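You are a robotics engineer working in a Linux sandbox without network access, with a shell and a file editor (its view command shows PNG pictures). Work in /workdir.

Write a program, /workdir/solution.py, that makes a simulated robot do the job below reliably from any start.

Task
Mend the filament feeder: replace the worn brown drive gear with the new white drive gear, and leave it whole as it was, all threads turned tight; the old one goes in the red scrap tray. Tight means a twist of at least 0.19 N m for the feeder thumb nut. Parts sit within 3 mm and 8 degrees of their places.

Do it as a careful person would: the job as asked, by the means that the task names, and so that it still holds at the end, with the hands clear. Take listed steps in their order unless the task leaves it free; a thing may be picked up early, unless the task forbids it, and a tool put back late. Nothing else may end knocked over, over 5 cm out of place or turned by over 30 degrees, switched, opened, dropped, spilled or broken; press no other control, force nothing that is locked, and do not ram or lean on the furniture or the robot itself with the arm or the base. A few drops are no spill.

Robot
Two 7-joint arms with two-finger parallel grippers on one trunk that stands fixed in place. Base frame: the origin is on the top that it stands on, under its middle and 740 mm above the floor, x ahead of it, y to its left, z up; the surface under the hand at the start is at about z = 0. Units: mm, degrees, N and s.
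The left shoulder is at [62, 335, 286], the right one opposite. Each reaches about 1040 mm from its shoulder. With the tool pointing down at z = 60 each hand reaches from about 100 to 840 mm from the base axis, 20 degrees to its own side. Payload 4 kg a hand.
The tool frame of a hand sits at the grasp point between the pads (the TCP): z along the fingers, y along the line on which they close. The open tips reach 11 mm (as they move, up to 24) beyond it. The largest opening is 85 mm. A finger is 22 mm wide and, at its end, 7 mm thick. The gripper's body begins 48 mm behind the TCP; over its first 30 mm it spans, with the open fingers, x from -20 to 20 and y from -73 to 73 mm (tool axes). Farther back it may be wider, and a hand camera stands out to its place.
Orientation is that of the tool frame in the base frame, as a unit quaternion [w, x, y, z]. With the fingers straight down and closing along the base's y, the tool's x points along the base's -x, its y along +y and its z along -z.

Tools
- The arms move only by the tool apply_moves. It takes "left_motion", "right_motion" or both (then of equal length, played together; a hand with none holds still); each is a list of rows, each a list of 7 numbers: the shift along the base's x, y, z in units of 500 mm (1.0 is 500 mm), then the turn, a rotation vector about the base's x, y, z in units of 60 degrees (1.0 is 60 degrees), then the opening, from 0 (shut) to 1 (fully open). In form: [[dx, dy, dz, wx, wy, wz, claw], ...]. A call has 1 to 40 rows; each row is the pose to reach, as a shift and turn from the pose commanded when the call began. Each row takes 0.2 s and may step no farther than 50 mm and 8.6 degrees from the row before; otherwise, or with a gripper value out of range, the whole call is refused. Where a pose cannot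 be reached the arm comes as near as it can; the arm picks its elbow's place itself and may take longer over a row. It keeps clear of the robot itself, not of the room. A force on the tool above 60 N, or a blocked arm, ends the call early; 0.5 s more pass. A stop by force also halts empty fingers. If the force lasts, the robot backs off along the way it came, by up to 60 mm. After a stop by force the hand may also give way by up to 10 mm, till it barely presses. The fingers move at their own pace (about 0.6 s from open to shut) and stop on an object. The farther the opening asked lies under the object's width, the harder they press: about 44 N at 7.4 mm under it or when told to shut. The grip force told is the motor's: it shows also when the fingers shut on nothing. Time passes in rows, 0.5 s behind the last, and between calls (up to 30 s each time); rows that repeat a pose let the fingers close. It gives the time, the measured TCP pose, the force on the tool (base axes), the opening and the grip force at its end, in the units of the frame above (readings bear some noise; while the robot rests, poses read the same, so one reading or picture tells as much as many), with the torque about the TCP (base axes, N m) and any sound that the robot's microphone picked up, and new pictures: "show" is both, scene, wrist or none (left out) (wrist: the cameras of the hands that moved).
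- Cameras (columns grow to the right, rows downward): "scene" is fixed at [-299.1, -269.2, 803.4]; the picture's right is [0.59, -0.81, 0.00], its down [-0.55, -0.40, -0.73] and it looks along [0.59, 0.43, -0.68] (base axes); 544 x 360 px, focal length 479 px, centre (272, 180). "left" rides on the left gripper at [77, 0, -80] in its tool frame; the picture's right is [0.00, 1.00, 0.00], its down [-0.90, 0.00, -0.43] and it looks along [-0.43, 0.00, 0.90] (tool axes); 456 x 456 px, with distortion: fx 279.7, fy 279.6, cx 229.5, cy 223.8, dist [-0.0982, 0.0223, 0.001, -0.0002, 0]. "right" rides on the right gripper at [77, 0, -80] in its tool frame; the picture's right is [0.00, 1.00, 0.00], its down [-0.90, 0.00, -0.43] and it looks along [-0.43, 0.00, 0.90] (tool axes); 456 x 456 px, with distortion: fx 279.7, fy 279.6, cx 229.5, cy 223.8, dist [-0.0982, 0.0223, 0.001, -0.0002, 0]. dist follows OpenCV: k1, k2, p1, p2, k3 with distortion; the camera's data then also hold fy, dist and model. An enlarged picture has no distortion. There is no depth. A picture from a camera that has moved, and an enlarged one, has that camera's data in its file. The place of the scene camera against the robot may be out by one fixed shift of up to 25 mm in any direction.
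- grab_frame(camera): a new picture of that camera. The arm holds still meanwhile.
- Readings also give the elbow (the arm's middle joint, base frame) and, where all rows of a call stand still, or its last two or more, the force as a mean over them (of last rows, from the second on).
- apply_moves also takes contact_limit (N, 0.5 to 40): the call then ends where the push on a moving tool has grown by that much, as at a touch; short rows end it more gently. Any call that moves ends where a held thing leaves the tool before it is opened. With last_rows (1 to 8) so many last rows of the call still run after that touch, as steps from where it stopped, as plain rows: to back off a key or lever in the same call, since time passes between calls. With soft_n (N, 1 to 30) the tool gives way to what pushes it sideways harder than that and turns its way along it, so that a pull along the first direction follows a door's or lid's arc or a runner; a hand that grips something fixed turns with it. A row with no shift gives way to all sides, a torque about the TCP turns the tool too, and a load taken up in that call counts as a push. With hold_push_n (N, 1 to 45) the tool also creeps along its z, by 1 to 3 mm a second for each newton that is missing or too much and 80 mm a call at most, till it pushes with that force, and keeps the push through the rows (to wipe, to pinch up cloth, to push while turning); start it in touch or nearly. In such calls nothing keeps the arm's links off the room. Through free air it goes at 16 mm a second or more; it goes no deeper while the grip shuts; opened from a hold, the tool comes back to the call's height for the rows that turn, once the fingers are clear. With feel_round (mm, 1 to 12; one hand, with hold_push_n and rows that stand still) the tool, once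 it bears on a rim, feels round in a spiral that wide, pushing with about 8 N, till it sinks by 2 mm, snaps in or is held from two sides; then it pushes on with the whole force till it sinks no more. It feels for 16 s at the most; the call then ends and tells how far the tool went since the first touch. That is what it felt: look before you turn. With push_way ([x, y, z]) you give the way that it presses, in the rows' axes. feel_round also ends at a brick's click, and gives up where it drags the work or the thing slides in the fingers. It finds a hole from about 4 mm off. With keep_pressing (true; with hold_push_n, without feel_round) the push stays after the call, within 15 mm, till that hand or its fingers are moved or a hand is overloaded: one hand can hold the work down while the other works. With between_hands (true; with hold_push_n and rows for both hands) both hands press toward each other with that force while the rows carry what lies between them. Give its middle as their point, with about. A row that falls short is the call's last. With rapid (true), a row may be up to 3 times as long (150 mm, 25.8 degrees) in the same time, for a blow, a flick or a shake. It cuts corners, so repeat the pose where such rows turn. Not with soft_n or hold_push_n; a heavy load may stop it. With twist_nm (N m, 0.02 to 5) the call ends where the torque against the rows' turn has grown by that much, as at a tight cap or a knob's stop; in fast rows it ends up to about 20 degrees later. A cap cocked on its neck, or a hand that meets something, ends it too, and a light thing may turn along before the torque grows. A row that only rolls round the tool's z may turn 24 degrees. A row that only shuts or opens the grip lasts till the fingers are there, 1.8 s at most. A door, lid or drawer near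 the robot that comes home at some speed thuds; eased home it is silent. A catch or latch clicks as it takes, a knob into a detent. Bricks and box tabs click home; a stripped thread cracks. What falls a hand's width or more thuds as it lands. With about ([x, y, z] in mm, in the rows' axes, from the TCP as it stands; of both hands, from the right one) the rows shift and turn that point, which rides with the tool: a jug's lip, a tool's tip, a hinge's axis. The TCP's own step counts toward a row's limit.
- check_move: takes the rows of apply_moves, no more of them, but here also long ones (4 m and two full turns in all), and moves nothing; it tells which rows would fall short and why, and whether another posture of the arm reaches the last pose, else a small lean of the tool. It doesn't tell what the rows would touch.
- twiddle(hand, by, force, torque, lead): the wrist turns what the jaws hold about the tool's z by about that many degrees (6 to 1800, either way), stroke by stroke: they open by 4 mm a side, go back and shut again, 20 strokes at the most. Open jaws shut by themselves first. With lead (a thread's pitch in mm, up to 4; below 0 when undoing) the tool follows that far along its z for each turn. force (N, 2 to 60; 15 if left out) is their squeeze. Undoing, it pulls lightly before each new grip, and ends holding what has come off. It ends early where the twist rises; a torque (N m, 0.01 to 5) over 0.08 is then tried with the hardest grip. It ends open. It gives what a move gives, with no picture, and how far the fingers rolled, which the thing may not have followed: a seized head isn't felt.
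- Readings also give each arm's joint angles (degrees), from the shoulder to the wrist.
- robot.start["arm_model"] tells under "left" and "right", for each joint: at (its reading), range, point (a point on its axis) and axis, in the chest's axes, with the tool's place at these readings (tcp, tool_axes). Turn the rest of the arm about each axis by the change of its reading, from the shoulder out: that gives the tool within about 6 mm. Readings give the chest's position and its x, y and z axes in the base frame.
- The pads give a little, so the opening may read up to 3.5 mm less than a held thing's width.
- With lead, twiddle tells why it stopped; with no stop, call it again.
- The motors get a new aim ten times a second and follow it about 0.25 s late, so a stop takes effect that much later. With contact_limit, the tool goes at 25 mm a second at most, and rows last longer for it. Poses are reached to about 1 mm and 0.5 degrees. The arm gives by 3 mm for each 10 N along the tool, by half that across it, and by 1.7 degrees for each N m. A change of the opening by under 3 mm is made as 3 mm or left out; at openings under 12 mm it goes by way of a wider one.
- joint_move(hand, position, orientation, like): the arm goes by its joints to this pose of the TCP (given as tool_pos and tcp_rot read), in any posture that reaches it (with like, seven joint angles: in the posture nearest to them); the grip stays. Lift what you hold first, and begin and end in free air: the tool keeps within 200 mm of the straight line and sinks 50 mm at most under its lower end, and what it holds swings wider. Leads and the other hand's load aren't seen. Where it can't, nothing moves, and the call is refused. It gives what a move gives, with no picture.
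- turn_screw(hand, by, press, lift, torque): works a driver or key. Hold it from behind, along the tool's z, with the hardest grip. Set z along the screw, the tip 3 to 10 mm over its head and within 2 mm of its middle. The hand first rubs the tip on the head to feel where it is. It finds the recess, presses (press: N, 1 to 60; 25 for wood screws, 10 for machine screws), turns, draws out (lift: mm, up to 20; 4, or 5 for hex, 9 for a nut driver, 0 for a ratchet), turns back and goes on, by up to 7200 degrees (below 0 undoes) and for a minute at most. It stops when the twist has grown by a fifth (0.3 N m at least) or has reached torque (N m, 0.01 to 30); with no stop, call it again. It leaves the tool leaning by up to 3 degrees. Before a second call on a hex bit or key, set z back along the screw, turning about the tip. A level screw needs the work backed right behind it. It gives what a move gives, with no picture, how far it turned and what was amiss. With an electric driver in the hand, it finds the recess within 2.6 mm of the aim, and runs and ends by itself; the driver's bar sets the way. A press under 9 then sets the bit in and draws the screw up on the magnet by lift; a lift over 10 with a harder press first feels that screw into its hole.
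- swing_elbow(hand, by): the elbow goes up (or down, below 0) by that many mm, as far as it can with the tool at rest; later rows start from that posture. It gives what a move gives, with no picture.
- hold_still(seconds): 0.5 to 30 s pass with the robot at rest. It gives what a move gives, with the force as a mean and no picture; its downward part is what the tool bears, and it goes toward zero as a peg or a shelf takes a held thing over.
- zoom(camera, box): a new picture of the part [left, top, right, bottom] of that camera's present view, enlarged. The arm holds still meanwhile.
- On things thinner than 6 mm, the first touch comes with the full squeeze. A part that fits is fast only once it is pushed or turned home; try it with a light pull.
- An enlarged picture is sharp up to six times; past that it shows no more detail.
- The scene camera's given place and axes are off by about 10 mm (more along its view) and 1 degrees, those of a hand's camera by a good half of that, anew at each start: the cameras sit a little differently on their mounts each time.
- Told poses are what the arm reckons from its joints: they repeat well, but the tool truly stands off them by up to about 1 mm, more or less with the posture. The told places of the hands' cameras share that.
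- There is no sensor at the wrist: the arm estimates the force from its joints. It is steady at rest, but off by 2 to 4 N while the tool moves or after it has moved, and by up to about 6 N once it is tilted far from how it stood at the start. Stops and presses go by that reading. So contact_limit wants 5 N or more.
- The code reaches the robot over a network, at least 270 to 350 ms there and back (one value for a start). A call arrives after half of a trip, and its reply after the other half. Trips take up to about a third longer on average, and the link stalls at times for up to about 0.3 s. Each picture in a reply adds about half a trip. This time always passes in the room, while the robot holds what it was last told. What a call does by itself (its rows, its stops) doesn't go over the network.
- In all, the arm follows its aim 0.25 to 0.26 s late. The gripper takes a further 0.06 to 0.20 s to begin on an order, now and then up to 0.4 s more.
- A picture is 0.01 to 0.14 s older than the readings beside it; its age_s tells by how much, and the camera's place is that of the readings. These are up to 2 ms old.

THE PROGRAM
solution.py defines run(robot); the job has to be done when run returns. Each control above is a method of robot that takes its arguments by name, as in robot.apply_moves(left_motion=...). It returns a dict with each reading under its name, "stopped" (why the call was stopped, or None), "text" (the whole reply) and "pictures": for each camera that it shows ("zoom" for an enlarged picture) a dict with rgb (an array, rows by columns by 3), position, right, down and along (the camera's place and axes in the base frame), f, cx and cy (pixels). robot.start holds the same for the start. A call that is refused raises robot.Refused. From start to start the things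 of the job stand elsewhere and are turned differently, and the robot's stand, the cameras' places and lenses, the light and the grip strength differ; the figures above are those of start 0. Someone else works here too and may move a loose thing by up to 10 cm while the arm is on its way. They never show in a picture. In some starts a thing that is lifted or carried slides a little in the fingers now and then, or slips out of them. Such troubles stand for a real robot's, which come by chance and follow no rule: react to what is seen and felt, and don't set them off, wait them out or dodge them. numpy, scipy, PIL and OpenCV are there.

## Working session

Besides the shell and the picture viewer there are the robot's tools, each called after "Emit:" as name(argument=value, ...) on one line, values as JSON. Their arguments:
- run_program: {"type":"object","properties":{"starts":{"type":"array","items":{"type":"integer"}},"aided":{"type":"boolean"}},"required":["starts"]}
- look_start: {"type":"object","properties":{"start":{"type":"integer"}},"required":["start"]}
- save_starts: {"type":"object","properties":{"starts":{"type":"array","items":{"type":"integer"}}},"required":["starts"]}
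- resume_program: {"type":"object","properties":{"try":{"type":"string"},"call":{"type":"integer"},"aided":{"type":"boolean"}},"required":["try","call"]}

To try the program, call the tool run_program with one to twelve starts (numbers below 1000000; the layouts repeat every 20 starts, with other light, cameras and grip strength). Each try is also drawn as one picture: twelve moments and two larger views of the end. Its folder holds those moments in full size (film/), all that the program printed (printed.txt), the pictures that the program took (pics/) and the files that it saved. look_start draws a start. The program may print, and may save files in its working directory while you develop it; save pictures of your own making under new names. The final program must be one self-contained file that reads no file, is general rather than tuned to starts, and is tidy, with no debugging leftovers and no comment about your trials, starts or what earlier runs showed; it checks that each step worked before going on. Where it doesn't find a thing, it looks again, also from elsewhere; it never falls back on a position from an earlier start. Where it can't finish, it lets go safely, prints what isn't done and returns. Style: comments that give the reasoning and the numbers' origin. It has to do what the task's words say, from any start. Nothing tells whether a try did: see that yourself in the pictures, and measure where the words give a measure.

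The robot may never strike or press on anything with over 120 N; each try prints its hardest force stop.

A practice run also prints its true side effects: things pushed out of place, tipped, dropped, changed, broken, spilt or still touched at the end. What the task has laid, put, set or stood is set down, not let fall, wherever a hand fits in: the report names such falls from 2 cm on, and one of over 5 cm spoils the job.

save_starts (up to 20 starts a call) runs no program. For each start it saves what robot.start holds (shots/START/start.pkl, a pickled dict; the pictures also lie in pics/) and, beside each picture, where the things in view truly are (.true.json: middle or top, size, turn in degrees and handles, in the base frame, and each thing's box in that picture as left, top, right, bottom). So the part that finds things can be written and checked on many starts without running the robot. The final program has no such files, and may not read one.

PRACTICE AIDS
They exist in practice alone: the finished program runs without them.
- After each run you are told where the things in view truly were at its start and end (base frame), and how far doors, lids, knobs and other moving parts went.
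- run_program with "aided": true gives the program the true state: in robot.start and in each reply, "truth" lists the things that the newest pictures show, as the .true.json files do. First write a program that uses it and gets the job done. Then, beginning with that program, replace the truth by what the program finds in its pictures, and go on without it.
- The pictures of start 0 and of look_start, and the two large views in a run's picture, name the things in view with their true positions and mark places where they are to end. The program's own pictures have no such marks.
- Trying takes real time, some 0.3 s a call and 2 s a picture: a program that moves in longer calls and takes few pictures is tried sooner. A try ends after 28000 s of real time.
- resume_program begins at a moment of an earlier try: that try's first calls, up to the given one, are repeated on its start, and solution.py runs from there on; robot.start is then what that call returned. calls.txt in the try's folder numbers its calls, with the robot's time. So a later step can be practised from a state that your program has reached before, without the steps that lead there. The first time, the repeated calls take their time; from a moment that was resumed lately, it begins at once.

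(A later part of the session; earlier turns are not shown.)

```bash
cd /workdir; cat src/f_arm.py src/g_workplace.py
```

```text
# ---------------------------------------------------------------------------
# The arm and its camera
# ---------------------------------------------------------------------------

class Trouble(Exception):
    """A step went wrong; a fresh look and another try may mend it."""


class OutOfReach(Trouble):
    """The arm fell short of a pose."""


WIDEST = 85.0
# Rows take 0.2 s: steps in mm a row.
FREE_STEP, CARRY_STEP, SLOW_STEP = 45.0, 28.0, 4.0
# The force reading is off by up to 4 N in motion, so a touch is told from 6.5 N.
TOUCH = 6.5


def posture(bearing, lean=0.0):
    """The tool's axes, fingers down: the camera toward `bearing`, the wrist leaning that way by `lean`."""
    return turn('z', bearing - 180) @ turn('y', -lean) @ np.diag([-1.0, 1.0, -1.0])


def finger_reach(opening):
    """How far the tips stand beyond the TCP; measured by touching the table."""
    return float(np.interp(opening, [32, 40, 60, WIDEST], [24, 23, 19.5, 11]))


def hand_points(opening):
    """Points on the hand's underside, in tool axes."""
    half, tips = opening / 2, finger_reach(opening)

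    def slab(x_low, x_high, y_low, y_high, z):
        xs = np.linspace(x_low, x_high, 2 + int((x_high - x_low) / 5))
        ys = np.linspace(y_low, y_high, 2 + int((y_high - y_low) / 5))
        return lattice(xs, np.r_[ys, -ys], [z])

    return np.vstack([
        slab(-11, 11, half, half + 8, tips), slab(-12, 12, half, half + 16, tips - 12),  # fingers
        slab(-16, 16, half, half + 32, tips - 35), slab(-20, 20, 0, min(half + 48, 73), -36),  # their links
        slab(-60, 45, 0, 40, -75), slab(45, 110, 0, 20, -66),  # body and camera
        *(ring(58, z).points for z in (-130, -200, -280))])  # wrist


class Arm:
    """One arm, steered by position, bearing and lean from its measured pose."""

    def __init__(self, robot, side):
        self.robot, self.side, self.reading = robot, side, robot.start
        self.foot = np.add(robot.start['chest position'], robot.start['arm_model'][side]['point'][0])
        self.opening = WIDEST
        self.heard = ''

    def read(self, name):
        return np.array(self.reading[f'{self.side}_{name}'], float)

    @property
    def position(self):
        return self.read('tool_pos')

    @property
    def rotation(self):
        return Rotation.from_quat(np.roll(self.read('tcp_rot'), -1)).as_matrix()

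    @property
    def width(self):
        return float(self.read('gripper_width'))

    @property
    def bearing(self):
        """Counted on past a full turn as the wrist is: joint 7 is about the bearing less the arm's heading."""
        wrist = heading(self.position - self.foot) + self.read('joint angles')[6]
        return wrist + wrap(heading(self.rotation[:, 1]) + 90 - wrist)

    @property
    def lean(self):
        local = posture(self.bearing).T @ self.rotation[:, 2]
        return -math.degrees(math.atan2(local[0], local[2]))

    def unwound(self, bearing, position):
        """This bearing within the wrist's range at `position`, or None near the range's ends (175)."""
        ahead = heading(position - self.foot)
        return ahead + wrap(bearing - ahead) if abs(wrap(bearing - ahead)) < 165 else None

    def call(self, control, **arguments):
        self.reading = getattr(self.robot, control)(**arguments)
        self.heard += ' '.join(line for line in self.reading['text'].splitlines() if line.startswith('heard'))
        return self.reading

    def rows(self, poses):
        """Rows for a list of (position, bearing, lean)."""
        rows = []
        for position, bearing, lean in poses:
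            turned = to_vector(posture(bearing, lean) @ self.rotation.T)
            if abs(turned[2] - (bearing - self.bearing)) > 180:
                # Past half a turn the shortest rotation vector points the wrong way round.
                turned *= 1 - 360 / np.linalg.norm(turned)
            rows.append([*map(float, (position - self.position) / 500), *map(float, turned / 60), self.opening / WIDEST])
        return rows

    @staticmethod
    def between(start, end, step, turn_step):
        """Poses from after `start` up to `end`."""
        count = math.ceil(max(np.linalg.norm(end[0] - start[0]) / step, 1e-3,
                              math.hypot(end[1] - start[1], end[2] - start[2]) / turn_step))
        return [tuple(a + (b - a) * k / count for a, b in zip(start, end)) for k in range(1, count + 1)]

    @property
    def pose(self):
        return self.position, self.bearing, self.lean

    def play(self, rows, **options):
        """Runs rows; tells whether a touch that was asked for ended them."""
        stopped = self.call('apply_moves', **{f'{self.side}_motion': rows}, **options)['stopped']
        if stopped and 'as much as was asked' not in stopped:
            raise Trouble(stopped)
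        return bool(stopped)

    def move(self, position, bearing=None, lean=None, step=FREE_STEP, tolerance=1.5):
        """Goes straight to a pose.

        After a push the commanded pose lies deeper than the measured one, and an
        unreachable pose is missed silently, so the move is repeated until it holds.
        """
        goal = (np.asarray(position, float), self.bearing if bearing is None else bearing,
                self.lean if lean is None else lean)
        arrivals = 0
        while arrivals < 3:
            poses = self.between(self.pose, goal, step, 7.5)
            # A row's turn is a rotation vector, so a call stays under half a turn.
            count = 20 if abs(goal[1] - self.bearing) > 150 else 40
            before = self.pose
            self.play(self.rows(poses[:count]))
            stuck = np.linalg.norm(self.position - before[0]) < 5 and abs(self.bearing - before[1]) < 5
            arrivals += len(poses) <= count or stuck
            miss = np.linalg.norm(self.position - goal[0])
            twist = np.linalg.norm(to_vector(posture(*goal[1:]) @ self.rotation.T))
            if miss <= tolerance and twist <= tolerance:
                return
        if max(miss, twist) > max(tolerance, 2.0):
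            raise OutOfReach(f'the {self.side} hand stays {miss:.0f} mm and {twist:.0f} degrees short of its aim')

    def rise(self, z, step=FREE_STEP):
        """Goes up to a height; straight up as far as the arm's reach allows."""
        try:
            if z > self.position[2] + 1:
                self.move(at_height(self.position, z), step=step)
        except OutOfReach:
            # Low down it is a lean that ends the reach. Higher up, over all but the leaflet, the hand may also
            # come in to between 300 and 520 mm from the arm's foot, where it reaches every height.
            span = gap(self.position, self.foot)
            share = np.clip(span, 300, 520) / span if self.position[2] > 150 else 1.0
            self.move(at_height(self.foot + share * (self.position - self.foot), z), lean=0.0, step=step)

    def feel(self, position, bearing=None, lean=None, limit=TOUCH, step=3.0):
        """Goes slowly toward a pose until something is touched; tells whether it was."""
        goal = (position, self.bearing if bearing is None else bearing, self.lean if lean is None else lean)
        step = max(step, np.linalg.norm(position - self.position) / 39)
        return self.play(self.rows(self.between(self.pose, goal, step, 2.0)), contact_limit=limit)

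    def nudge(self, shift):
        """Shifts the commanded pose, so that the pull on something that holds adds up from call to call."""
        self.play([[*map(float, shift / 500), 0.0, 0.0, 0.0, self.opening / WIDEST]] * 2)

    def push(self, force, seconds):
        self.play([[0.0] * 6 + [self.opening / WIDEST]] * round(5 * seconds), hold_push_n=force)

    def set_fingers(self, opening):
        self.opening = opening
        self.play([[0.0] * 6 + [opening / WIDEST]] * 2)

    def tidy_elbow(self):
        """Brings the elbow back up once it has wandered aside (joint 3), before a joint runs into its end."""
        # With joints 1 and 3 each half a turn on, the arm stands the same.
        if abs(wrap(self.read('joint angles')[2], 180)) > 50:
            self.call('swing_elbow', hand=self.side, by=200)

    def can_go(self, waypoints):
        """Whether the arm follows these poses from where it is."""
        poses = [self.pose]
        for waypoint in waypoints:
            poses += self.between(poses[-1], waypoint, 150, 45)
        return 'every row is in reach' in self.robot.check_move(**{f'{self.side}_motion': self.rows(poses[1:])})['text']

    def twiddle(self, **arguments):
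        """Gives the reason why it stopped; empty if it ran on to its end."""
        reading = self.call('twiddle', hand=self.side, **arguments)
        self.opening = 0.0 if self.read('grasp_force') > 5 else self.width
        return ' '.join([line for line in reading['text'].splitlines() if line.startswith('stopped')])


class Camera:
    """The camera on an arm's hand."""

    def __init__(self, arm):
        self.arm, self.mount = arm, np.zeros(6)
        first = View(arm.reading['pictures'][arm.side], self.mount)
        self.data = first.picture
        self.offset, self.axes = (first.position - arm.position) @ arm.rotation, arm.rotation.T @ first.told_axes

    def whole(self):
        return View(self.arm.robot.grab_frame(camera=self.arm.side)['pictures'][self.arm.side], self.mount)

    def close(self, points, margin):
        """An enlarged picture of these points, with `margin` mm round them."""
        # The arm creeps by half a millimetre after a move; picture and reading have to agree.
        self.arm.call('hold_still', seconds=0.5)
        points = np.reshape(points, (-1, 3))
        right, down, along = (self.arm.rotation @ self.axes).T
        now = View(dict(self.data, position=self.arm.position + self.arm.rotation @ self.offset,
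                        right=right, down=down, along=along), self.mount)
        pixels, side = now.project(points), min(now.rgb.shape[:2])
        low, high = pixels.min(0), pixels.max(0)
        # Past six times an enlargement shows no more.
        size = int(np.clip((high - low).max() + 2 * margin / now.pixel_size(points.mean(0)), side / 5, side))
        left, top = (int(corner) for corner in np.clip((low + high - size) / 2, 0, side - size))
        reply = self.arm.robot.zoom(camera=self.arm.side, box=[left, top, left + size, top + size])
        return View(reply['pictures']['zoom'], self.mount)


# ---------------------------------------------------------------------------
# The workplace: what stands where, how to get there, and how to find things
# ---------------------------------------------------------------------------

# A wire model on its thing matches 0.4 to 0.85; on anything else it stays under this.
MATCHED = 0.29
# How high a small thing that is no part of the job may stand; the spare gear's peg is 18 mm.
SMALL = 20.0


class Workplace:
    """The right arm, with what it has seen of the bench."""

    def __init__(self, robot):
        self.arm, self.other_arm = Arm(robot, 'right'), Arm(robot, 'left')
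        self.camera = Camera(self.arm)
        self.fixed = np.zeros(BENCH.shape, np.float32)
        self.feeder_place, self.feeder_heading = None, None
        self.things = []
        # The part in the fingers, and its foot and axes in tool axes.
        self.held, self.hold_position, self.hold_rotation = None, None, None
        self.lean_error = 0.0

    def on_feeder(self, station, z):
        return self.feeder_place + turn('z', self.feeder_heading) @ [station, 0, z]

    # ----- Room for the hand -----

    def chart(self, views):
        """Draws the height map of all that stays where it is."""
        fixed = carve(views)
        # The views cannot see behind the feeder, the tray and the robot; their real shapes stand in for that.
        feet = (self.arm.foot, self.other_arm.foot, np.zeros(3))
        known = BENCH.box(self.feeder_place, self.feeder_heading, 270, 180) | (BENCH.cells[..., 0] < 70)
        for foot in feet:
            known |= BENCH.disc(foot, 130)
        for view in views:
            for centre, angle in rectangles(view, 'red', TRAY.height, *TRAY.boxes[0][:2]):
                known |= BENCH.box(centre, angle, 180, 160)
        # Nor can they tell how high a small thing is. Under 130 mm across, it only marks the table as taken.
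        cores = ndimage.distance_transform_edt((fixed > 0) & ~known) * BENCH.step > 65
        low = known | (ndimage.distance_transform_edt(~cores) * BENCH.step > 100)
        fixed[low] = np.minimum(fixed[low], 1)
        for foot in feet:
            fixed[BENCH.disc(foot, 48)] = TALL
        for length, width, top in FEEDER_BOXES:
            stamp(fixed, BENCH.box(self.feeder_place, self.feeder_heading, length, width), top)
        for station, radius, top in FEEDER_POSTS:
            stamp(fixed, BENCH.disc(self.on_feeder(station, 0), radius), top)
        self.fixed = fixed

    def heights(self, margin, without=None):
        """The height map with the loose things in it, each widened by `margin`."""
        heights = self.fixed.copy()
        for thing in self.things:
            if thing.position is not None and thing not in (without, self.held):
                for cells, top in footprints(thing):
                    stamp(heights, cells, top)
        size = 2 * round(margin / BENCH.step) + 1
        return cv2.dilate(heights, cv2.getStructuringElement(cv2.MORPH_ELLIPSE, (size, size)))

    def underside(self, opening, loaded=True):
        """Points of the hand, and of what it holds, in tool axes."""
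        points = hand_points(self.arm.width if self.held else opening)
        if self.held and loaded:
            points = np.vstack([points, self.held.shape.bulk() @ self.hold_rotation.T + self.hold_position])
        return points

    @staticmethod
    def headroom(heights, points, pose):
        points = points @ posture(*pose[1:]).T + pose[0]
        return float((points[:, 2] - heights[BENCH.index(points)]).min())

    def route(self, goal, opening, heights):
        """Up, across and down to a pose, crossing 10 mm over whatever is on the way."""
        start, points = self.arm.pose, self.underside(max(opening, self.arm.opening))
        level = self.arm.between((at_height(start[0], 0), *start[1:]), (at_height(goal[0], 0), *goal[1:]), 10, 6)
        cruise = 10 - min(self.headroom(heights, points, pose) for pose in level)
        return [(at_height(pose[0], max(cruise, pose[0][2])), *pose[1:]) for pose in (start, goal)] + [goal]

    def travel(self, goals, opening=0.0, without=None, above=0.0):
        """Goes to `above` mm over the first of these poses that has room and is in reach, and gives that pose.

        Only the hand needs room there: what it holds is meant to touch.
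        """
        tight, loose = self.heights(2, without), np.maximum(self.heights(10), SMALL)
        points, detours = self.underside(opening, loaded=False), []

        def routes():
            for position, bearing, lean in goals:
< truncated lines 314-331 >
...outes() if self.arm.can_go(way)), None)
        if way is None:
            raise Trouble('the hand has no room there or does not reach')
        self.arm.rise(way[0][0][2], step)
        if not self.held:
            self.arm.opening = opening
        self.arm.move(*way[1], step=step)
        if way[1][0][2] > way[2][0][2] + 1:
            self.arm.move(*way[2], step=step)
        return way[3]

    def bearings(self, first=None):
        """Bearings all round, the nearest to `first` first; along the feeder if none is given."""
        first = self.feeder_heading if first is None else first
        return [first + turned for turned in sorted(range(-180, 180, 30), key=abs)]

    # ----- Looking -----

    def look_down_on(self, point, distance, aside=0.0, bearings=None):
        """Brings the camera over a point, `aside` mm past it, as near to `distance` as there is room."""
        opening = self.arm.opening if self.held else WIDEST
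        self.travel(((point + (distance + higher) * UP - posture(bearing) @ (self.camera.offset - [aside, 0, 0]),
                      bearing, 0.0) for higher in (0, 40, 100, 200) for bearing in bearings or self.bearings()),
                    opening)

    def survey(self, second_round=False):
        """Pictures of the whole bench, with the hand and its load over the tallest thing."""
        if not self.held:
            self.arm.opening = WIDEST
        self.arm.rise(TALL + 50)
        # Looking away from the robot, then back at it from farther out, all within the 600 mm that the
        # upright hand reaches with ease at this height. The fingers hide each picture's lower corners.
        stops = [(340, -380, 130), (310, -160, 170), (270, 40, 180), (240, 225, 180),
                 (380, 160, 20), (410, -80, 10), (420, -330, 0)]
        views = []
        for x, y, bearing in stops:
            position = np.array([x, y, TALL + 50.0]) + second_round * np.array([35, -45, 0])
            pose = (position, self.arm.unwound(bearing, position), 0.0)
            self.arm.tidy_elbow()
            if pose[1] is not None and self.arm.can_go([pose]):
                self.arm.move(*pose)
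                views.append(self.camera.whole())
        return views

    def find_feeder(self):
        """Finds the feeder, and with it how the camera sits on its mount."""
        for second_round in (False, True):
            views, guesses = self.survey(second_round), []
            for view in views:
                yellow = coloured(view, 'yellow')
                # The wheel tells the cover's two ends apart; the pictures on the leaflet are too small.
                for centre, angle in rectangles(view, 'orange', 79, *COVER.boxes[0][:2]):
                    for turned in (angle, angle + 180):
                        rim = WHEEL_TOP.placed(centre, turn('z', turned)).points
                        share = sample(yellow, view.project((rim + rim.mean(0)) / 2)).mean()
                        # The steepest view has the least error from the heights.
                        if share > 0.5:
                            guesses.append((gap(centre, view.position), centre, turned))
            for _, place, turned in sorted(guesses, key=lambda guess: guess[0])[:2]:
                self.feeder_place, self.feeder_heading = place, wrap(turned)
                self.chart(views)
                if self.calibrate():
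                    for view in views:
                        view.remount(self.camera.mount)
                    self.chart(views)
                    return views
        raise Trouble('the feeder was not found')

    def calibrate(self):
        """Fits the feeder's place and the camera's mount together.

        The told camera is off by about 6 mm, the parts need half a millimetre. The
        views differ in bearing, height and place so that no error can pass for another.
        """
        guess = (self.feeder_place, turn('z', self.feeder_heading))
        views, sightings = [], []
        for station, z, turned in ((0, 250, 0), (50, 175, -10), (50, 175, -80), (0, 175, -150), (0, 250, -150),
                                   (-50, 175, -80), (-50, 175, 10)):
            try:
                self.travel([(self.on_feeder(station, z + higher), bearing, 0.0) for higher in (0, 50)
                             for bearing in self.bearings(self.feeder_heading + turned)[:5]], WIDEST)
            except Trouble:
                continue
            view = self.camera.close(CLOSED_FEEDER.placed(*guess).points, 18)
            views.append(view)
            # The whole feeder may show too large or turned; its small pieces are found one by one in spite of that.
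            for piece in FEEDER_PIECES:
                wires = piece.placed(*guess)
                pixels = view.project(wires.points + view.search(wires, 22))
                if view.inside(pixels).mean() > 0.8:
                    sightings.append((view, piece.points[::6], pixels[::6]))
        if len(views) < 4:
            return False

        def placing(values):
            for view in views:
                view.remount(values)
            return at_height(values[6:8], 0), turn('z', values[8])

        def model(values):
            placed = CLOSED_FEEDER.placed(*placing(values))
            return [(view, placed) for view in views]

        def misses(values):
            place, rotation = placing(values)
            return np.concatenate([(view.project(points @ rotation.T + place) - pixels).ravel() / 2
                                   for view, points, pixels in sightings] + [(values - start) / spread])

        start = np.r_[np.zeros(6), self.feeder_place[:2], self.feeder_heading]
        spread = np.array([6, 6, 10, 1, 1, 1, 15, 15, 5])
        rough = least_squares(misses, least_squares(misses, start, loss='soft_l1').x, loss='cauchy').x
        values = fit_edges(model, rough, spread, (7, 5, 4, 3, 2))
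        # Over all views the true feeder matches by 0.55 and more.
        if np.mean([view.match(placed.only(view.inside(view.project(placed.points))))[0]
                    for view, placed in model(values)]) < 0.45:
            return False
        self.camera.mount = values[:6]
        self.feeder_place, self.feeder_heading = at_height(values[6:8], 0), values[8]
        return True

    def has_colour(self, thing, view, position, rotation):
        """Whether the picture shows the thing's colour where the thing would be."""
        points = (0.75 * (thing.shape.bulk() - thing.shape.middle) + thing.shape.middle) @ rotation.T + position
        pixels = view.project(points)
        return sample(coloured(view, thing.colour), pixels[view.inside(pixels)]).sum() > 0.15 * len(points)

    def accept(self, thing, view, match, position, rotation):
        """Takes a fitted pose for the thing's if it matches and is not its twin's."""
        middle = position + rotation @ thing.shape.middle
        twins = [other for other in self.things if other is not thing and other.shape is thing.shape
                 and other.position is not None and np.linalg.norm(other.middle - middle) < 8]
        if match < MATCHED or twins or not self.has_colour(thing, view, position, rotation):
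            return False
        thing.position, thing.rotation, thing.dropped = position, rotation, False
        return True

    def see_standing(self, thing, foot):
        """Looks from above whether the thing stands upright near this place."""
        shape = thing.shape
        top = foot + shape.height * UP
        if shape.boxes:
            self.look_down_on(top, 230, aside=shape.radius - 45)
            view = self.camera.close(top, shape.radius + 30)
            # An oblong looks the same both ways round; it is taken to have turned the least.
            was = heading(thing.rotation[:, 0])
            guesses = [(centre + foot[2] * UP, was + wrap(angle - was, 180) + around(4.5, 1.5)) for centre, angle
                       in rectangles(view, thing.colour, top[2], *shape.boxes[0][:2])]
        else:
            self.look_down_on(top, 190)
            view = self.camera.close(top, shape.radius + 16)
            guesses = [(foot, heading(thing.rotation[:, 0]) + np.array(shape.spins()))]
        steps = around(10, 1.6 * view.pixel_size(top))
        for place, angles in guesses:
            _, position, rotation = best_pose(shape, view, place, [turn('z', angle) for angle in angles],
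                                              lattice(steps, steps, [0]))
            if self.accept(thing, view, *fit_pose(shape, [view], position, rotation, [2, 2, 0.01, 0.01, 0.01, 5])):
                thing.mounted = False
                return True
        return False

    def see_lying(self, thing, foot):
        """Looks from three sides whether the thing lies near this place, any way up and at any height."""
        shape, point, views = thing.shape, foot + thing.shape.middle, []
        distance = 150 + 1.5 * shape.radius
        for turned in (0, -120, 120):
            try:
                self.look_down_on(point, distance, aside=0.4 * distance,
                                  bearings=self.bearings(self.feeder_heading + turned)[:3])
            except Trouble:
                continue
            views.append(self.camera.close(point, shape.radius + 25))
        if len(views) < 2:
            return False
        match, position, rotation = any_pose(shape, views, point)
        if shape is BEARING:
            # Its two faces are alike.
            position, rotation = min(shape.either_way_up(position, rotation), key=lambda pose: tilt(pose[1]))
        if tilt(rotation) <= UPRIGHT:
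            rotation = turn('z', heading(rotation[:, 0]))
            # Three views give the height to about 1 mm; the table's is known better.
            position = at_height(position, 0) if position[2] < 2.5 else position
        # With every attitude to choose from, a wrong pose matches by 0.1 more than elsewhere.
        if not self.accept(thing, views[0], match - 0.1, position, rotation):
            return False
        thing.mounted = isinstance(thing, Part) and not thing.tipped and gap(position, thing.post.place) < 2.5
        return True

    def see_mounted(self, part, approach=True):
        """Looks whether the part is on its shaft or stud, and how high. The camera's slant shows the height."""
        shape, post = part.shape, part.post
        seat = at_height(post.place, part.seat)
        if approach:
            self.travel([(at_height(seat, z), bearing, 0.0) for z in (165, 205) for bearing in self.bearings()], WIDEST)
        view = self.camera.close([seat, at_height(seat, post.top + shape.height)], shape.radius + 4)
        rotations = [turn('z', heading(part.rotation[:, 0]) + spin) for spin in shape.spins()]
        # With the hand turned round, the arm's millimetre of error shows twice.
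        shifts = lattice(around(0.6, 0.3), around(2.4, 0.3), np.arange(-1, post.top - part.seat + 1, 0.4))
        _, position, rotation = best_pose(shape, view, seat, rotations, shifts @ turn('z', self.arm.bearing).T)
        match, position, rotation = fit_pose(shape, [view], position, rotation, [0.5, 0.5, 3, 0.5, 0.5, 5])
        # The part is on the axis, so what the fit puts off it along the sight line is really height.
        sight = view.position - position - shape.height * UP
        position = at_height(seat, position[2] - sight[2] * ((position - seat)[:2] @ sight[:2]) / (sight[:2] @ sight[:2]))
        if post.bearing is None and position[2] < part.seat + 3:
            # Until the post's place has been noted, its error shows as a false height of up to 2 mm.
            position = seat
        if self.accept(part, view, match, position, turn('z', heading(rotation[:, 0]))):
            part.mounted = True
            return True
        return False

    def search(self, thing, views, near=None):
        """Takes a close look at each likely patch in these pictures; a patch `near` a place is likelier."""
        # A thing may lie on the table or on top of the feeder, but not on the leaflet or the robot.
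        # The feeder's base plate is a mere ledge, and as dark as a nut.
        length, width, ledge = FEEDER_BOXES[0]
        feeder = BENCH.box(self.feeder_place, self.feeder_heading, length, width)
        ground = self.heights(0, thing) * feeder
        weights = np.where(feeder, ground > ledge, self.fixed < 60).astype(np.float32)
        for other in self.things:
            if other is not thing and other.colour == thing.colour and other.position is not None:
                weights[BENCH.disc(other.middle, other.shape.radius + 4)] = 0
        if near is not None:
            weights *= np.where(BENCH.disc(near, 130), 1.0, 0.6)
        raised = 0.7 * thing.shape.height
        places = patches(views, thing.colour, thing.shape.radius, ground + raised, weights)[:4]
        # From straight above, a part on its head can pass for one on its foot.
        for look in (self.see_lying,) if thing.dropped else (self.see_standing, self.see_lying):
            for place in places:
                try:
                    if look(thing, place - raised * UP):
                        return True
                except Trouble:
                    continue
        return False

    def locate(self, thing):
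        """Makes sure where a thing is: where it was left, else near there, else anywhere on the bench."""
        last, mounted = thing.position, thing.mounted
        if last is not None:
            if self.see_mounted(thing) if mounted else not thing.dropped and self.see_standing(thing, last):
                return
            thing.position, thing.mounted, thing.dropped = None, False, thing.dropped or mounted
            views = []
            for bearing in (0, -120):
                self.look_down_on(at_height(last, 0), 330, aside=60, bearings=self.bearings(self.feeder_heading + bearing))
                views.append(self.camera.whole())
            if self.search(thing, views, last):
                return
        if not any(self.search(thing, self.survey(second_round), last) for second_round in (False, True)):
            raise Trouble(f'the {thing.name} was not found')


def stamp(heights, cells, top):
    heights[cells] = np.maximum(heights[cells], top)


def footprints(thing):
    """The cells that a loose thing covers, each lot with its top."""
    shape, foot = thing.shape, thing.position
    if thing.tipped:
        return [(BENCH.disc(thing.middle, shape.radius), thing.bulk()[:, 2].max())]
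    # A drum is the solid core; flutes and teeth stand out to the thing's full radius.
    widest = max([radius for radius, _, _ in shape.drums], default=0)
    return ([(BENCH.box(foot, heading(thing.rotation[:, 0]), length, width), foot[2] + top)
             for length, width, top in shape.boxes]
            + [(BENCH.disc(foot, shape.radius if radius == widest else radius), foot[2] + top)
               for radius, _, top in shape.drums])
```

```bash
cd /workdir; cat src/h_handling.py
```

```text
# ---------------------------------------------------------------------------
# Holding and carrying
# ---------------------------------------------------------------------------

# Near the table the hand leans back till its body comes down to it, and forward till the camera does.
LEAN_BACK, LEAN_FORWARD = -64, 32


class Handling(Workplace):
    """Gripping, carrying and setting down."""

    def grip_poses(self, part):
        """Ways to grip a standing part, the best first.

        A lean, or a grip toward an oblong's end, gets closer to something tall or to the arm's own foot.
        """
        along = part.rotation[:, 0]
        # In steps of 30 degrees from the feeder's heading the wheel's flutes always come back the same way.
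        bearings = [heading(along), heading(-along)] if part.shape.boxes else self.bearings()
        for lean in range(0, LEAN_FORWARD + 1, 8):
            # The tips' lower corner is 11 mm from their middle, which has to be well down on the part.
            height = part.tips + 11 * math.sin(math.radians(lean))
            for shift in (0, 35, -35) if part.shape.boxes else (0,) * (height < part.shape.height - 2):
                tips = part.position + shift * along + height * UP
                for bearing in bearings:
                    yield tips - finger_reach(part.width) * posture(bearing, lean)[:, 2], bearing, lean

    def righting_poses(self, part):
        """Ways to grip a tipped part across its widest rim; those first from which the hand can turn it farthest."""
        radius, bottom, top = max(part.shape.drums)
        axis, tipped, floor = part.rotation[:, 2], tilt(part.rotation), part.bulk()[:, 2].min()
        centre = part.position + axis * (bottom + top) / 2
        # The bearing is toward the part's top, and the hand then leans back; or the other way round.
        ways = ([(heading(axis), LEAN_BACK), (heading(axis) + 180, LEAN_FORWARD)] if tipped < 170
                else [(bearing, LEAN_BACK) for bearing in self.bearings()])
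        choices = [(min(tipped, (lean - end) * -np.sign(end)), bearing, lean)
                   for bearing, end in ways for lean in range(LEAN_BACK, LEAN_FORWARD + 1, 4)]
        for turned, bearing, lean in sorted(choices, key=lambda choice: (-choice[0], abs(choice[2]))):
            along = posture(bearing, lean)[:, 2]
            # The tips reach just past the rim's middle, and farther where they come across its flutes.
            tips = centre + along * (1 + radius / 6 * np.linalg.norm(np.cross(along, axis)))
            if turned > 0 and tips[2] - 11 * abs(math.sin(math.radians(lean))) > floor:
                yield tips - finger_reach(part.span) * along, bearing, lean

    def reach_round(self, part):
        """Brings the open fingers round a part, from a side where nothing will hide it from the camera."""
        heights = self.heights(4, part)

        def hidden(pose):
            sight = np.linspace(part.middle, pose[0] + posture(*pose[1:]) @ self.camera.offset, 40)[8:]
            return (sight[:, 2] < heights[BENCH.index(sight)]).any()

        poses = (self.righting_poses(part) if part.tipped and part.shape.drums
                 else sorted(self.grip_poses(part), key=hidden))
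        goal = self.travel(poses, min(part.span + 20, WIDEST), without=part,
                           above=max(np.ptp(part.bulk()[:, 2]), SMALL) + 6 - part.tips * (not part.tipped))
        self.lower(goal[0], f'the fingers met something before they were round the {part.name}')

    def lower(self, position, complaint):
        """Feels the way down to where nothing should be touched. A lone touch may be the reading's noise."""
        if self.arm.feel(position) and self.arm.feel(position) and self.arm.position[2] > position[2] + 1.5:
            raise Trouble(complaint)

    def grip(self, part):
        """Shuts the fingers on a part and notes how it sits in them."""
        self.arm.set_fingers(0)
        if abs(self.arm.width - part.span) > 3.5:
            raise Trouble(f'the fingers did not get the {part.name}')
        self.held, self.lean_error = part, 0.0
        self.hold_position = (part.position - self.arm.position) @ self.arm.rotation
        self.hold_rotation = self.arm.rotation.T @ part.rotation
        # The fingers have squared it up and centred it between them.
        axis = self.hold_rotation[:, 2]
        self.hold_rotation = from_vector(np.degrees(np.cross(axis, axis * [1, 0, 1]))) @ self.hold_rotation
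        self.hold_position[1] -= (self.hold_position + self.hold_rotation @ part.shape.middle)[1]
        if self.measure_hold(height_known=True) and part.mounted and part.position[2] < part.seat + 0.1:
            part.post.place, part.post.bearing = at_height(self.held_pose()[0], 0), self.arm.bearing
        # It still stands upright, so a lean of a degree or two in the picture is the measure's own.
        self.lean_error = np.clip(self.hold_lean - self.arm.lean, -2.5, 2.5)

    def held_pose(self):
        return self.arm.position + self.arm.rotation @ self.hold_position, self.arm.rotation @ self.hold_rotation

    def has_slipped_out(self):
        return self.arm.width < self.held.width - 5

    def check_held(self):
        if self.has_slipped_out():
            raise Trouble(f'the {self.held.name} is no longer in the fingers')

    def measure_hold(self, height_known=False):
        """Looks how the part sits in the fingers; tells whether it could be made out.

        The slanted camera cannot tell a shift along the fingers from one across them.
        So what it shows is put down to a level shift while the part's height is known
        from what it stands on, and to sliding down while it hangs.
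        """
        part, shape, axes = self.held, self.held.shape, turn('z', self.arm.bearing)
        self.check_held()
        position, rotation = self.held_pose()
        view = self.camera.close(shape.bulk() @ rotation.T + position, 10)
        # The arm has settled a little meanwhile.
        position, rotation = self.held_pose()
        along, across = around(7, 0.2), around(1.2, 0.2)
        shifts = (lattice(along, across, [0]) if height_known else lattice([0], across, along)) @ axes.T
        # Between flat pads a part may also swing about the line on which they close.
        spread = [2 if height_known else 0.01, 1, 0.01 if height_known else 2, 0.01, 3, 0.01 if shape.boxes else 10]
        match = 0.0
        for swings in ([0], around(30, 4)):
            rotations = [from_vector(swing * axes[:, 1]) @ rotation @ turn('z', spin)
                         for swing in sorted(swings, key=abs) for spin in shape.spins()]
            fitted = fit_pose(shape, [view], *best_pose(shape, view, position, rotations, shifts)[1:], spread, axes)
            if fitted[0] > match + 0.03:
                match, best = fitted[0], fitted[1:]
            if match > shape.in_hand:
                break
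        if match < 0.6 * shape.in_hand:
            return False
        self.hold_position = (best[0] - self.arm.position) @ self.arm.rotation
        self.hold_rotation = self.arm.rotation.T @ best[1]
        # The part is truly midway between the fingers: what shows off that is the camera's own error.
        self.camera.mount[0] -= np.clip(self.hold_position[1], -1, 1)
        self.hold_position[1] = 0.0
        return True

    @property
    def hold_lean(self):
        """The lean of the hand at which the held part is upright."""
        lean = math.degrees(math.atan2(-self.hold_rotation[0, 2], -self.hold_rotation[2, 2])) - self.lean_error
        # A part on its head could be turned either way; the hand has more room backward.
        return lean - 360 if lean > 160 else lean

    def carrying_pose(self, foot, bearing, tipped=0.0):
        """The hand's pose that has the held part standing here, upright or `tipped` on an edge."""
        # A lean within the measure's own error is left out.
        lean = (self.hold_lean if abs(self.hold_lean) > 1.5 else 0.0) + tipped
        lowest = (self.held.shape.bulk() @ turn('y', tipped).T)[:, 2].min()
        return foot - lowest * UP - posture(bearing, lean) @ self.hold_position, bearing, lean

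    def let_go(self):
        self.check_held()
        part, opening = self.held, min(self.held.span + 18, WIDEST)
        position, rotation = self.held_pose()
        part.position, part.rotation, self.held = position, turn('z', heading(rotation[:, 0])), None
        # Every part rocks back onto its foot from 20 degrees; from farther over it may settle any way.
        part.dropped = tilt(rotation) > 20
        self.arm.set_fingers(opening)

    def lift(self):
        """Draws the held part slowly off its post or the table."""
        part = self.held
        clear = part.post.top + 6 if part.mounted else part.position[2] + 10
        self.arm.rise(self.arm.position[2] + clear - self.held_pose()[0][2], SLOW_STEP)
        part.mounted = False
        if not self.measure_hold() and not (part.tipped and part.shape.drums):
            raise Trouble(f'the {part.name} does not sit in the fingers as it should')

    def pick_up(self, part):
        self.reach_round(part)
        self.grip(part)
        self.lift()

    def set_down(self, places):
        """Sets the held part down on the first of these places (foot, bearing, tipped) that the hand gets to."""
        part, origin = self.held, np.zeros(3)
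        position, bearing, lean = self.travel(
            (self.carrying_pose(foot + 6 * UP, bearing, tipped) for foot, bearing, tipped in places), above=14)
        tipped = lean - self.carrying_pose(origin, bearing)[2]
        foot = position - self.carrying_pose(6 * UP, bearing, tipped)[0]
        self.measure_hold()
        touch_down, bearing, lean = self.carrying_pose(foot, bearing, tipped)
        self.arm.move(touch_down + 10 * UP, bearing, lean, step=10)
        self.lower(touch_down + 4 * UP, f'the place for the {part.name} is taken')
        if not self.arm.feel(touch_down - 12 * UP, step=2):
            raise Trouble(f'the {part.name} found nothing to stand on')
        self.let_go()
        part.position[2] = foot[2]

    def free_places(self, part):
        """Places on the table with room for the part and the open fingers, the handiest first.

        A part that is held askew is brought as near to upright as the hand can lean.
        """
        room = ndimage.distance_transform_edt(self.heights(0, part) == 0) * BENCH.step
        loose, cells = self.heights(14, part), BENCH.cells[::5, ::5].reshape(-1, 3)
        reach = np.linalg.norm(cells[:, :2] - self.arm.foot[:2], axis=1)
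        # The upright hand gets down to the table from 240 mm off the arm's foot outward; the
        # camera's look needs 77 mm more. The table's back edge lies just behind the robot.
        cells = cells[(room[BENCH.index(cells)] > 46) & (reach > 300) & (reach < 660) & (cells[:, 0] > 90)]
        # Within 130 mm of something tall the hand and its camera cannot turn every way.
        cramped = np.maximum(130 - ndimage.distance_transform_edt(self.fixed < 120) * BENCH.step, 0)
        cells = cells[np.argsort(np.linalg.norm(cells[:, :2] - self.arm.position[:2], axis=1)
                                 + 4 * cramped[BENCH.index(cells)])]
        points, bulk = hand_points(min(part.span + 20, WIDEST)), part.shape.bulk()
        farthest = np.clip(self.hold_lean, LEAN_BACK, LEAN_FORWARD)
        for lean in np.linspace(farthest, 0, 1 + int(abs(farthest) / 4)):
            tipped, given = lean - self.hold_lean, []
            # The part has to reach the table before the hand does.
            if abs(lean) > 4 and self.headroom(0 * loose, hand_points(part.span), self.carrying_pose(0 * UP, 0, tipped)) < 0:
                continue
            for turns in ((0,), (-30, 30, -60, 60, -90, -120)):
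                poses = [self.carrying_pose(2 * UP, self.feeder_heading + turned, tipped) for turned in turns]
                for foot in cells:
                    for offset, bearing, leaning in poses:
                        # An oblong part lies along the hand's bearing.
                        if (all(gap(foot, other) > 40 for other in given)
                                and room[BENCH.index(bulk @ turn('z', bearing).T + foot)].min() > 20
                                and self.arm.unwound(bearing, foot) is not None
                                and self.headroom(loose, points, (foot + offset, bearing, leaning)) > 0):
                            given.append(foot)
                            yield foot, bearing, tipped

    def put_aside(self):
        self.set_down(self.free_places(self.held))

    def stand_up(self, part):
        """Finds a part, and stands it on its foot if it has tipped over. From its head that takes two grips."""
        for _ in range(6):
            self.locate(part)
            if not part.tipped:
                return
            self.pick_up(part)
            self.put_aside()
        raise Trouble(f'the {part.name} does not stand up')

    def free_hand(self):
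        """Gets the hand empty and clear, setting down what it still holds."""
        part = self.held
        if part and self.has_slipped_out():
            part.position = at_height(self.held_pose()[0], 0)
            part.dropped, self.held = True, None
            part.mounted = gap(part.position, part.post.place) < 10
        elif part and part.mounted:
            self.let_go()
        elif part:
            self.arm.rise(self.arm.position[2] + 20, SLOW_STEP)
            self.put_aside()
        elif self.arm.opening < self.arm.width - 3:
            self.arm.set_fingers(min(self.arm.width + 15, WIDEST))
        self.arm.rise(min(self.arm.position[2] + 30, 170), 10)
```

```bash
cd /workdir; cat src/i_job.py; cat dev/build.sh dev/torque.py
```

```text
# ---------------------------------------------------------------------------
# The job
# ---------------------------------------------------------------------------

PITCH = 1.0  # of the M6 studs
# The twist reading scatters by 0.1 N m and a nut keeps some 0.03 N m less than the
# wrist felt, so 0.45 N m is safely over the 0.19 asked for; the thread bears 0.65.
SNUG, TIGHT = 0.3, 0.45
# A look from above gives a mounted part's height to about 2.5 mm. One that has hung
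# up on teeth, a stud or a shaft's end is 6 mm high and more.
HIGH = 4.5


class Job(Handling):

    def __init__(self, robot):
        super().__init__(robot)
        gear_shaft = Post(-20, 78)
        self.wheel = Part('feed wheel', WHEEL, 'yellow', Post(20, 98), rest=85, seat=84, width=32, tips=6)
        self.nuts = [Part(f'thumb nut by the {end}', NUT, 'black', Post(station, 86), rest=85.5, seat=79, width=24.5, tips=4)
                     for end, station in (('wheel', 72), ('gear', -72))]
        self.cover = Part('gear cover', COVER, 'orange', Post(0, 98), rest=74, seat=74, width=40, tips=1.5)
        self.bearing = Part('thrust bearing', BEARING, 'dark red', gear_shaft, rest=75.5, seat=66, width=22, tips=1.5)
        self.old_gear, self.new_gear = (
            Part(f'{colour} drive gear', GEAR, colour, gear_shaft, rest=34, seat=34, width=19, tips=24)
            for colour in ('brown', 'white'))
        self.tray = Thing('scrap tray', TRAY, 'red')
        self.things = [self.wheel, *self.nuts, self.cover, self.bearing, self.old_gear, self.new_gear, self.tray]

    def steps(self):
        """The leaflet's order: strip the feeder from the top down, and build it up again."""
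        kept = [self.wheel, *self.nuts, self.cover, self.bearing]
        return ([('find the feeder, the new gear and the tray', self.get_ready, ())]
                + [(f'take off the {part.name}', self.take_off, (part,)) for part in kept]
                + [('put the old gear in the tray', self.scrap, ())]
                + [(f'fit the {part.name}', self.put_on, (part,)) for part in [self.new_gear, *reversed(kept)]]
                + [('see that the old gear is still in the tray', self.scrap, ())])

    def get_ready(self):
        # The idle hand waits high up and out to its side.
        self.other_arm.rise(400)
        self.other_arm.move(at_height(self.other_arm.foot + [270, 230, 0], 400))
        views = self.find_feeder()
        for part in (self.wheel, *self.nuts, self.cover, self.bearing, self.old_gear):
            part.post.place = self.on_feeder(part.post.station, 0)
            part.position, part.rotation = at_height(part.post.place, part.seat), turn('z', self.feeder_heading)
            part.mounted = True
        for thing in (self.new_gear, self.tray):
            if not self.search(thing, views):
                self.locate(thing)

    # ----- Taking apart -----

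    def unscrew(self, nut):
        """Turns the gripped nut off its stud, about six turns, and ends holding it."""
        self.held = None
        for _ in range(10):
            if 'still held' in self.arm.twiddle(by=-1800, force=15, lead=-PITCH):
                # The hand has followed the nut up, so it sits as it was gripped.
                self.held = nut
                return
            self.follow_nut(nut)
        raise Trouble(f'the {nut.name} does not come off')

    def follow_nut(self, nut):
        """Sees how far a nut has gone and sets the open fingers round it again, as they may have slipped."""
        self.arm.set_fingers(nut.width + 20)
        if not self.see_mounted(nut, approach=False):
            raise Trouble(f'the {nut.name} is not on its stud')
        self.arm.move(nut.position + (nut.tips + finger_reach(nut.width)) * UP, lean=0, step=SLOW_STEP, tolerance=0.7)

    def ease_bearing(self):
        """Pushes the bearing up its shaft with the old gear, until it lies loose on the shaft's end.

        Its fit takes up to 25 N, all that the pads hold on steel; on the gear's teeth they hold twice that.
        """
        gear, bearing, across = self.old_gear, self.bearing, 2 * self.old_gear.shape.radius
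        # The tips go no lower than the teeth, 14 mm over the gear's foot: filament fittings lie below.
        teeth = gear.position + (14 + finger_reach(across)) * UP
        self.travel([(teeth, self.feeder_heading + turned, 0.0) for turned in (0, 180)], WIDEST, without=gear, above=25)
        self.lower(teeth, 'the fingers met something before they were round the old gear')
        self.arm.set_fingers(0)
        if abs(self.arm.width - across) > 3.5:
            raise Trouble('the fingers did not get the old gear')
        loose = bearing.post.top - 0.5
        # The arm gives by 1 mm for each 2 N or so; 1.5 mm at a time, it pulls 45 N at the most.
        for _ in range(22):
            if self.arm.position[2] - teeth[2] > loose - bearing.seat:
                break
            self.arm.nudge(1.5 * UP)
        self.arm.move(teeth, step=2)
        self.arm.set_fingers(WIDEST)
        if not self.see_mounted(bearing) or bearing.position[2] < loose - 3:
            raise Trouble('the bearing does not come loose')
        bearing.position[2] = loose

    def take_off(self, part):
        self.stand_up(part)
        # One that has slipped out of the fingers may lie on the feeder.
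        if part.position[2] > 0:
            if part is self.bearing and part.mounted and part.position[2] < part.rest - 1:
                self.ease_bearing()
            self.reach_round(part)
            self.grip(part)
            if part.shape is NUT and part.mounted:
                self.unscrew(part)
            self.lift()
            self.put_aside()

    def is_scrapped(self):
        gear, tray = self.old_gear, self.tray
        self.locate(gear)
        if gear.mounted:
            return False
        self.locate(tray)
        # Between the tray's walls the gear's middle has 26 by 16 mm of play each way; the pictures add 4.
        along, across, _ = abs((gear.middle - tray.position) @ tray.rotation)
        return along < 30 and across < 20 and gear.bulk()[:, 2].min() < TRAY_FLOOR + 5

    def scrap(self):
        gear = self.old_gear
        if self.is_scrapped():
            return
        if gear.tipped:
            self.stand_up(gear)
        self.pick_up(gear)
        self.locate(self.tray)
        # Close to the arm's foot the hand only gets down with the wrist leaning outward.
        floor = at_height(self.tray.position, TRAY_FLOOR)
        inward = heading(self.arm.foot - floor)
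        self.set_down((floor, bearing, -tipped * math.cos(math.radians(bearing - inward)))
                      for tipped in (0, 9, 18) for bearing in self.bearings())
        if not self.is_scrapped():
            raise Trouble('the old gear is not in the tray')

    # ----- Putting together -----

    def check_square(self, part):
        """The hand makes up for a swing and for some sliding, but a nut has to turn about the tool's own axis."""
        lean, offset = (3, 2.5) if part.shape is NUT else (20, 15)
        if abs(self.hold_lean) > lean or abs(self.hold_position[0]) > offset:
            raise Trouble(f'the {part.name} sits askew in the fingers')

    def slide_on(self, part):
        """Lowers the held part onto its post until a light push takes it no farther."""
        post, rest = part.post, at_height(part.post.place, part.rest)
        first = self.feeder_heading if post.bearing is None else post.bearing
        bearings = [first, first + 180] if part.shape.boxes else self.bearings(first)
        self.check_square(part)
        _, bearing, _ = self.travel([self.carrying_pose(rest, bearing) for bearing in bearings],
                                    above=post.top - part.rest + 12)
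        if not self.measure_hold():
            raise Trouble(f'the {part.name} has slid too far in the fingers')
        self.check_square(part)
        # The shafts' chamfers take up about 1 mm. If it sits on a shaft's end all the same, it is
        # tried a little to each side; if it stops lower down, on teeth or studs, a little turned.
        asides = [radius * turn('z', angle)[:, 0] for radius in (1.0, 2.0) for angle in range(0, 360, 60)]
        turns = [0.6, -0.6, 1.2, -1.2] if part.shape.boxes else [4, -4, 8, -8]
        aside, turned, foot = np.zeros(3), 0.0, post.top
        # The height is felt to about 1.5 mm; a part with a long way down is allowed twice that.
        down = part.rest + (3 if post.top - part.rest > 6 else 1.5)
        while True:
            self.arm.move(*self.carrying_pose(at_height(rest, foot + 2.5) + aside, bearing + turned),
                          step=SLOW_STEP, tolerance=0.4)
            # The second, firmer push lets a chamfer draw the hand over.
            for limit, step in ((TOUCH, 3), (14, 1.5)):
                self.arm.feel(self.carrying_pose(rest + aside - 10 * UP, bearing)[0], limit=limit, step=step)
                foot = self.held_pose()[0][2]
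                if foot < down and (part is not self.bearing or limit > TOUCH):
                    part.mounted = True
                    return
            if foot < post.top - 3 and turns:
                turned = turns.pop(0)
            elif asides and foot >= post.top - 3:
                aside = asides.pop(0)
            else:
                raise Trouble(f'the {part.name} does not go on')

    def press(self, part, force):
        """Presses on a part with the fingertips, which straddle the shaft, and feels how high it then is."""
        reach = part.shape.height + finger_reach(0)
        over = at_height(part.position, max(part.position[2] + reach, part.post.top + finger_reach(0)) + 1)
        self.travel([(over, bearing, 0.0) for bearing in self.bearings()], 13, without=part, above=10)
        self.arm.feel(at_height(over, part.seat + reach - 3))
        self.arm.push(force, 2.4)
        part.position[2] = self.arm.position[2] - reach
        self.arm.rise(over[2] + 10, 10)

    def press_home(self, part):
        """Push fits take 5 to 45 N. The wheel goes its last millimetre with a snap."""
        for force in (30, 45, 45):
            self.press(part, force)
            high = part.position[2] - part.seat
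            # Touch tells the height to about 0.7 mm.
            if high < 1.5 and (force == 45 or ('snap' in self.arm.heard if part is self.wheel else high < 0.5)):
                return
        raise Trouble(f'the {part.name} does not go home')

    def screw_on(self, nut):
        """Runs a nut down until the twist rises with the nut on the cover, then tightens it."""
        rounds_down = jams = 0
        for _ in range(10):
            rose = 'rose' in self.arm.twiddle(by=900, force=15, lead=PITCH, torque=SNUG)
            self.follow_nut(nut)
            # It has 6 mm to go, and the picture gives its height to about 1.5 mm.
            if nut.position[2] < nut.seat + 2.5:
                rounds_down += 1
                # Fingers too weak for the twist asked slip instead. The hardest grip slips at 0.35 N m
                # and more, so five turns after the nut was seen down it is tight even without a stop.
                surely = rounds_down > 2
                if rose or surely:
                    tight = 'rose' in self.arm.twiddle(by=90, force=60, lead=PITCH, torque=TIGHT)
                    self.follow_nut(nut)
                    if tight or surely:
                        return
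            elif rose:
                jams += 1
                if jams % 2 == 0:
                    # Stiff for the second time and still high up: it has started askew and is backed off.
                    self.arm.twiddle(by=-720, force=15, lead=-PITCH)
                    self.follow_nut(nut)
        raise Trouble(f'the {nut.name} does not tighten')

    def see_on_feeder(self, part):
        if not self.see_mounted(part):
            raise Trouble(f'the {part.name} is not on the feeder')

    def put_on(self, part):
        self.stand_up(part)
        self.arm.heard = ''
        pressed = part in (self.bearing, self.wheel)
        if not part.mounted or part.position[2] > part.rest + HIGH:
            self.pick_up(part)
            self.slide_on(part)
            if part.shape is NUT:
                part.position, self.held = self.held_pose()[0], None
            else:
                self.let_go()
        elif part.shape is NUT:
            self.reach_round(part)
        if part.shape is NUT:
            self.screw_on(part)
        elif pressed:
            self.see_on_feeder(part)
            self.press_home(part)
        self.see_on_feeder(part)
        if part.position[2] > part.seat + HIGH:
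            raise Trouble(f'the {part.name} is not down on its seat')

    # ----- When a step goes wrong -----

    def carry_out(self, step, arguments):
        """Each step starts with a look, so after trouble it can simply be begun again."""
        reason = None
        for _ in range(8):
            try:
                if reason:
                    self.free_hand()
                return step(*arguments)
            except Trouble as trouble:
                reason = trouble
        raise reason

    def withdraw(self):
        """Leaves the hand empty and clear of everything."""
        for _ in range(3):
            try:
                self.free_hand()
                return self.arm.rise(300)
            except Trouble as trouble:
                print(f'While withdrawing: {trouble}.')


def run(robot):
    job = Job(robot)
    steps = job.steps()
    for done, (_, step, arguments) in enumerate(steps):
        try:
            job.carry_out(step, arguments)
        except (Trouble, robot.Refused) as trouble:
            print(f'Stopped: {trouble}. Not done: ' + '; '.join(name for name, _, _ in steps[done:]) + '.')
            break
    else:
        print('The feeder is mended and the old gear is in the scrap tray.')
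    job.withdraw()
#!/bin/bash
# build.sh            -> final file;  build.sh dbg [extra.py] -> with logging
cd /workdir
cat src/*.py > solution.py
if [ "$1" = dbg ]; then cat $2 dev/wrap.py >> solution.py; fi
python3 -m py_compile solution.py && wc -l solution.py

# ---- dev only: how much twist undoes each nut at the end ----
def _sweep(arm):
    out = []
    for k in range(14):
        arm.play([[0, 0, 0, 0, 0, 0.4 / 60, arm.opening / WIDEST]] * 4)
        out.append(float(arm.read('wrist_torque')[2]))
    return np.array(out)
def _breakaway(self, nut):
    self.reach_round(nut); arm = self.arm
    free = _sweep(arm); arm.set_fingers(0); held = _sweep(arm)
    L('BREAKAWAY', nut.name, 'peak %.2f' % (np.median(free[4:]) - held).max(), 'grip %.0f' % arm.read('grasp_force'), 'free', free.round(2).tolist(), 'held', held.round(2).tolist())
    arm.set_fingers(45); self.see_mounted(nut, approach=False); arm.rise(150)
_steps0 = Job.steps
Job.steps = lambda self: _steps0(self) + [('torque', lambda n: _breakaway(self, n), (n,)) for n in self.nuts]
```

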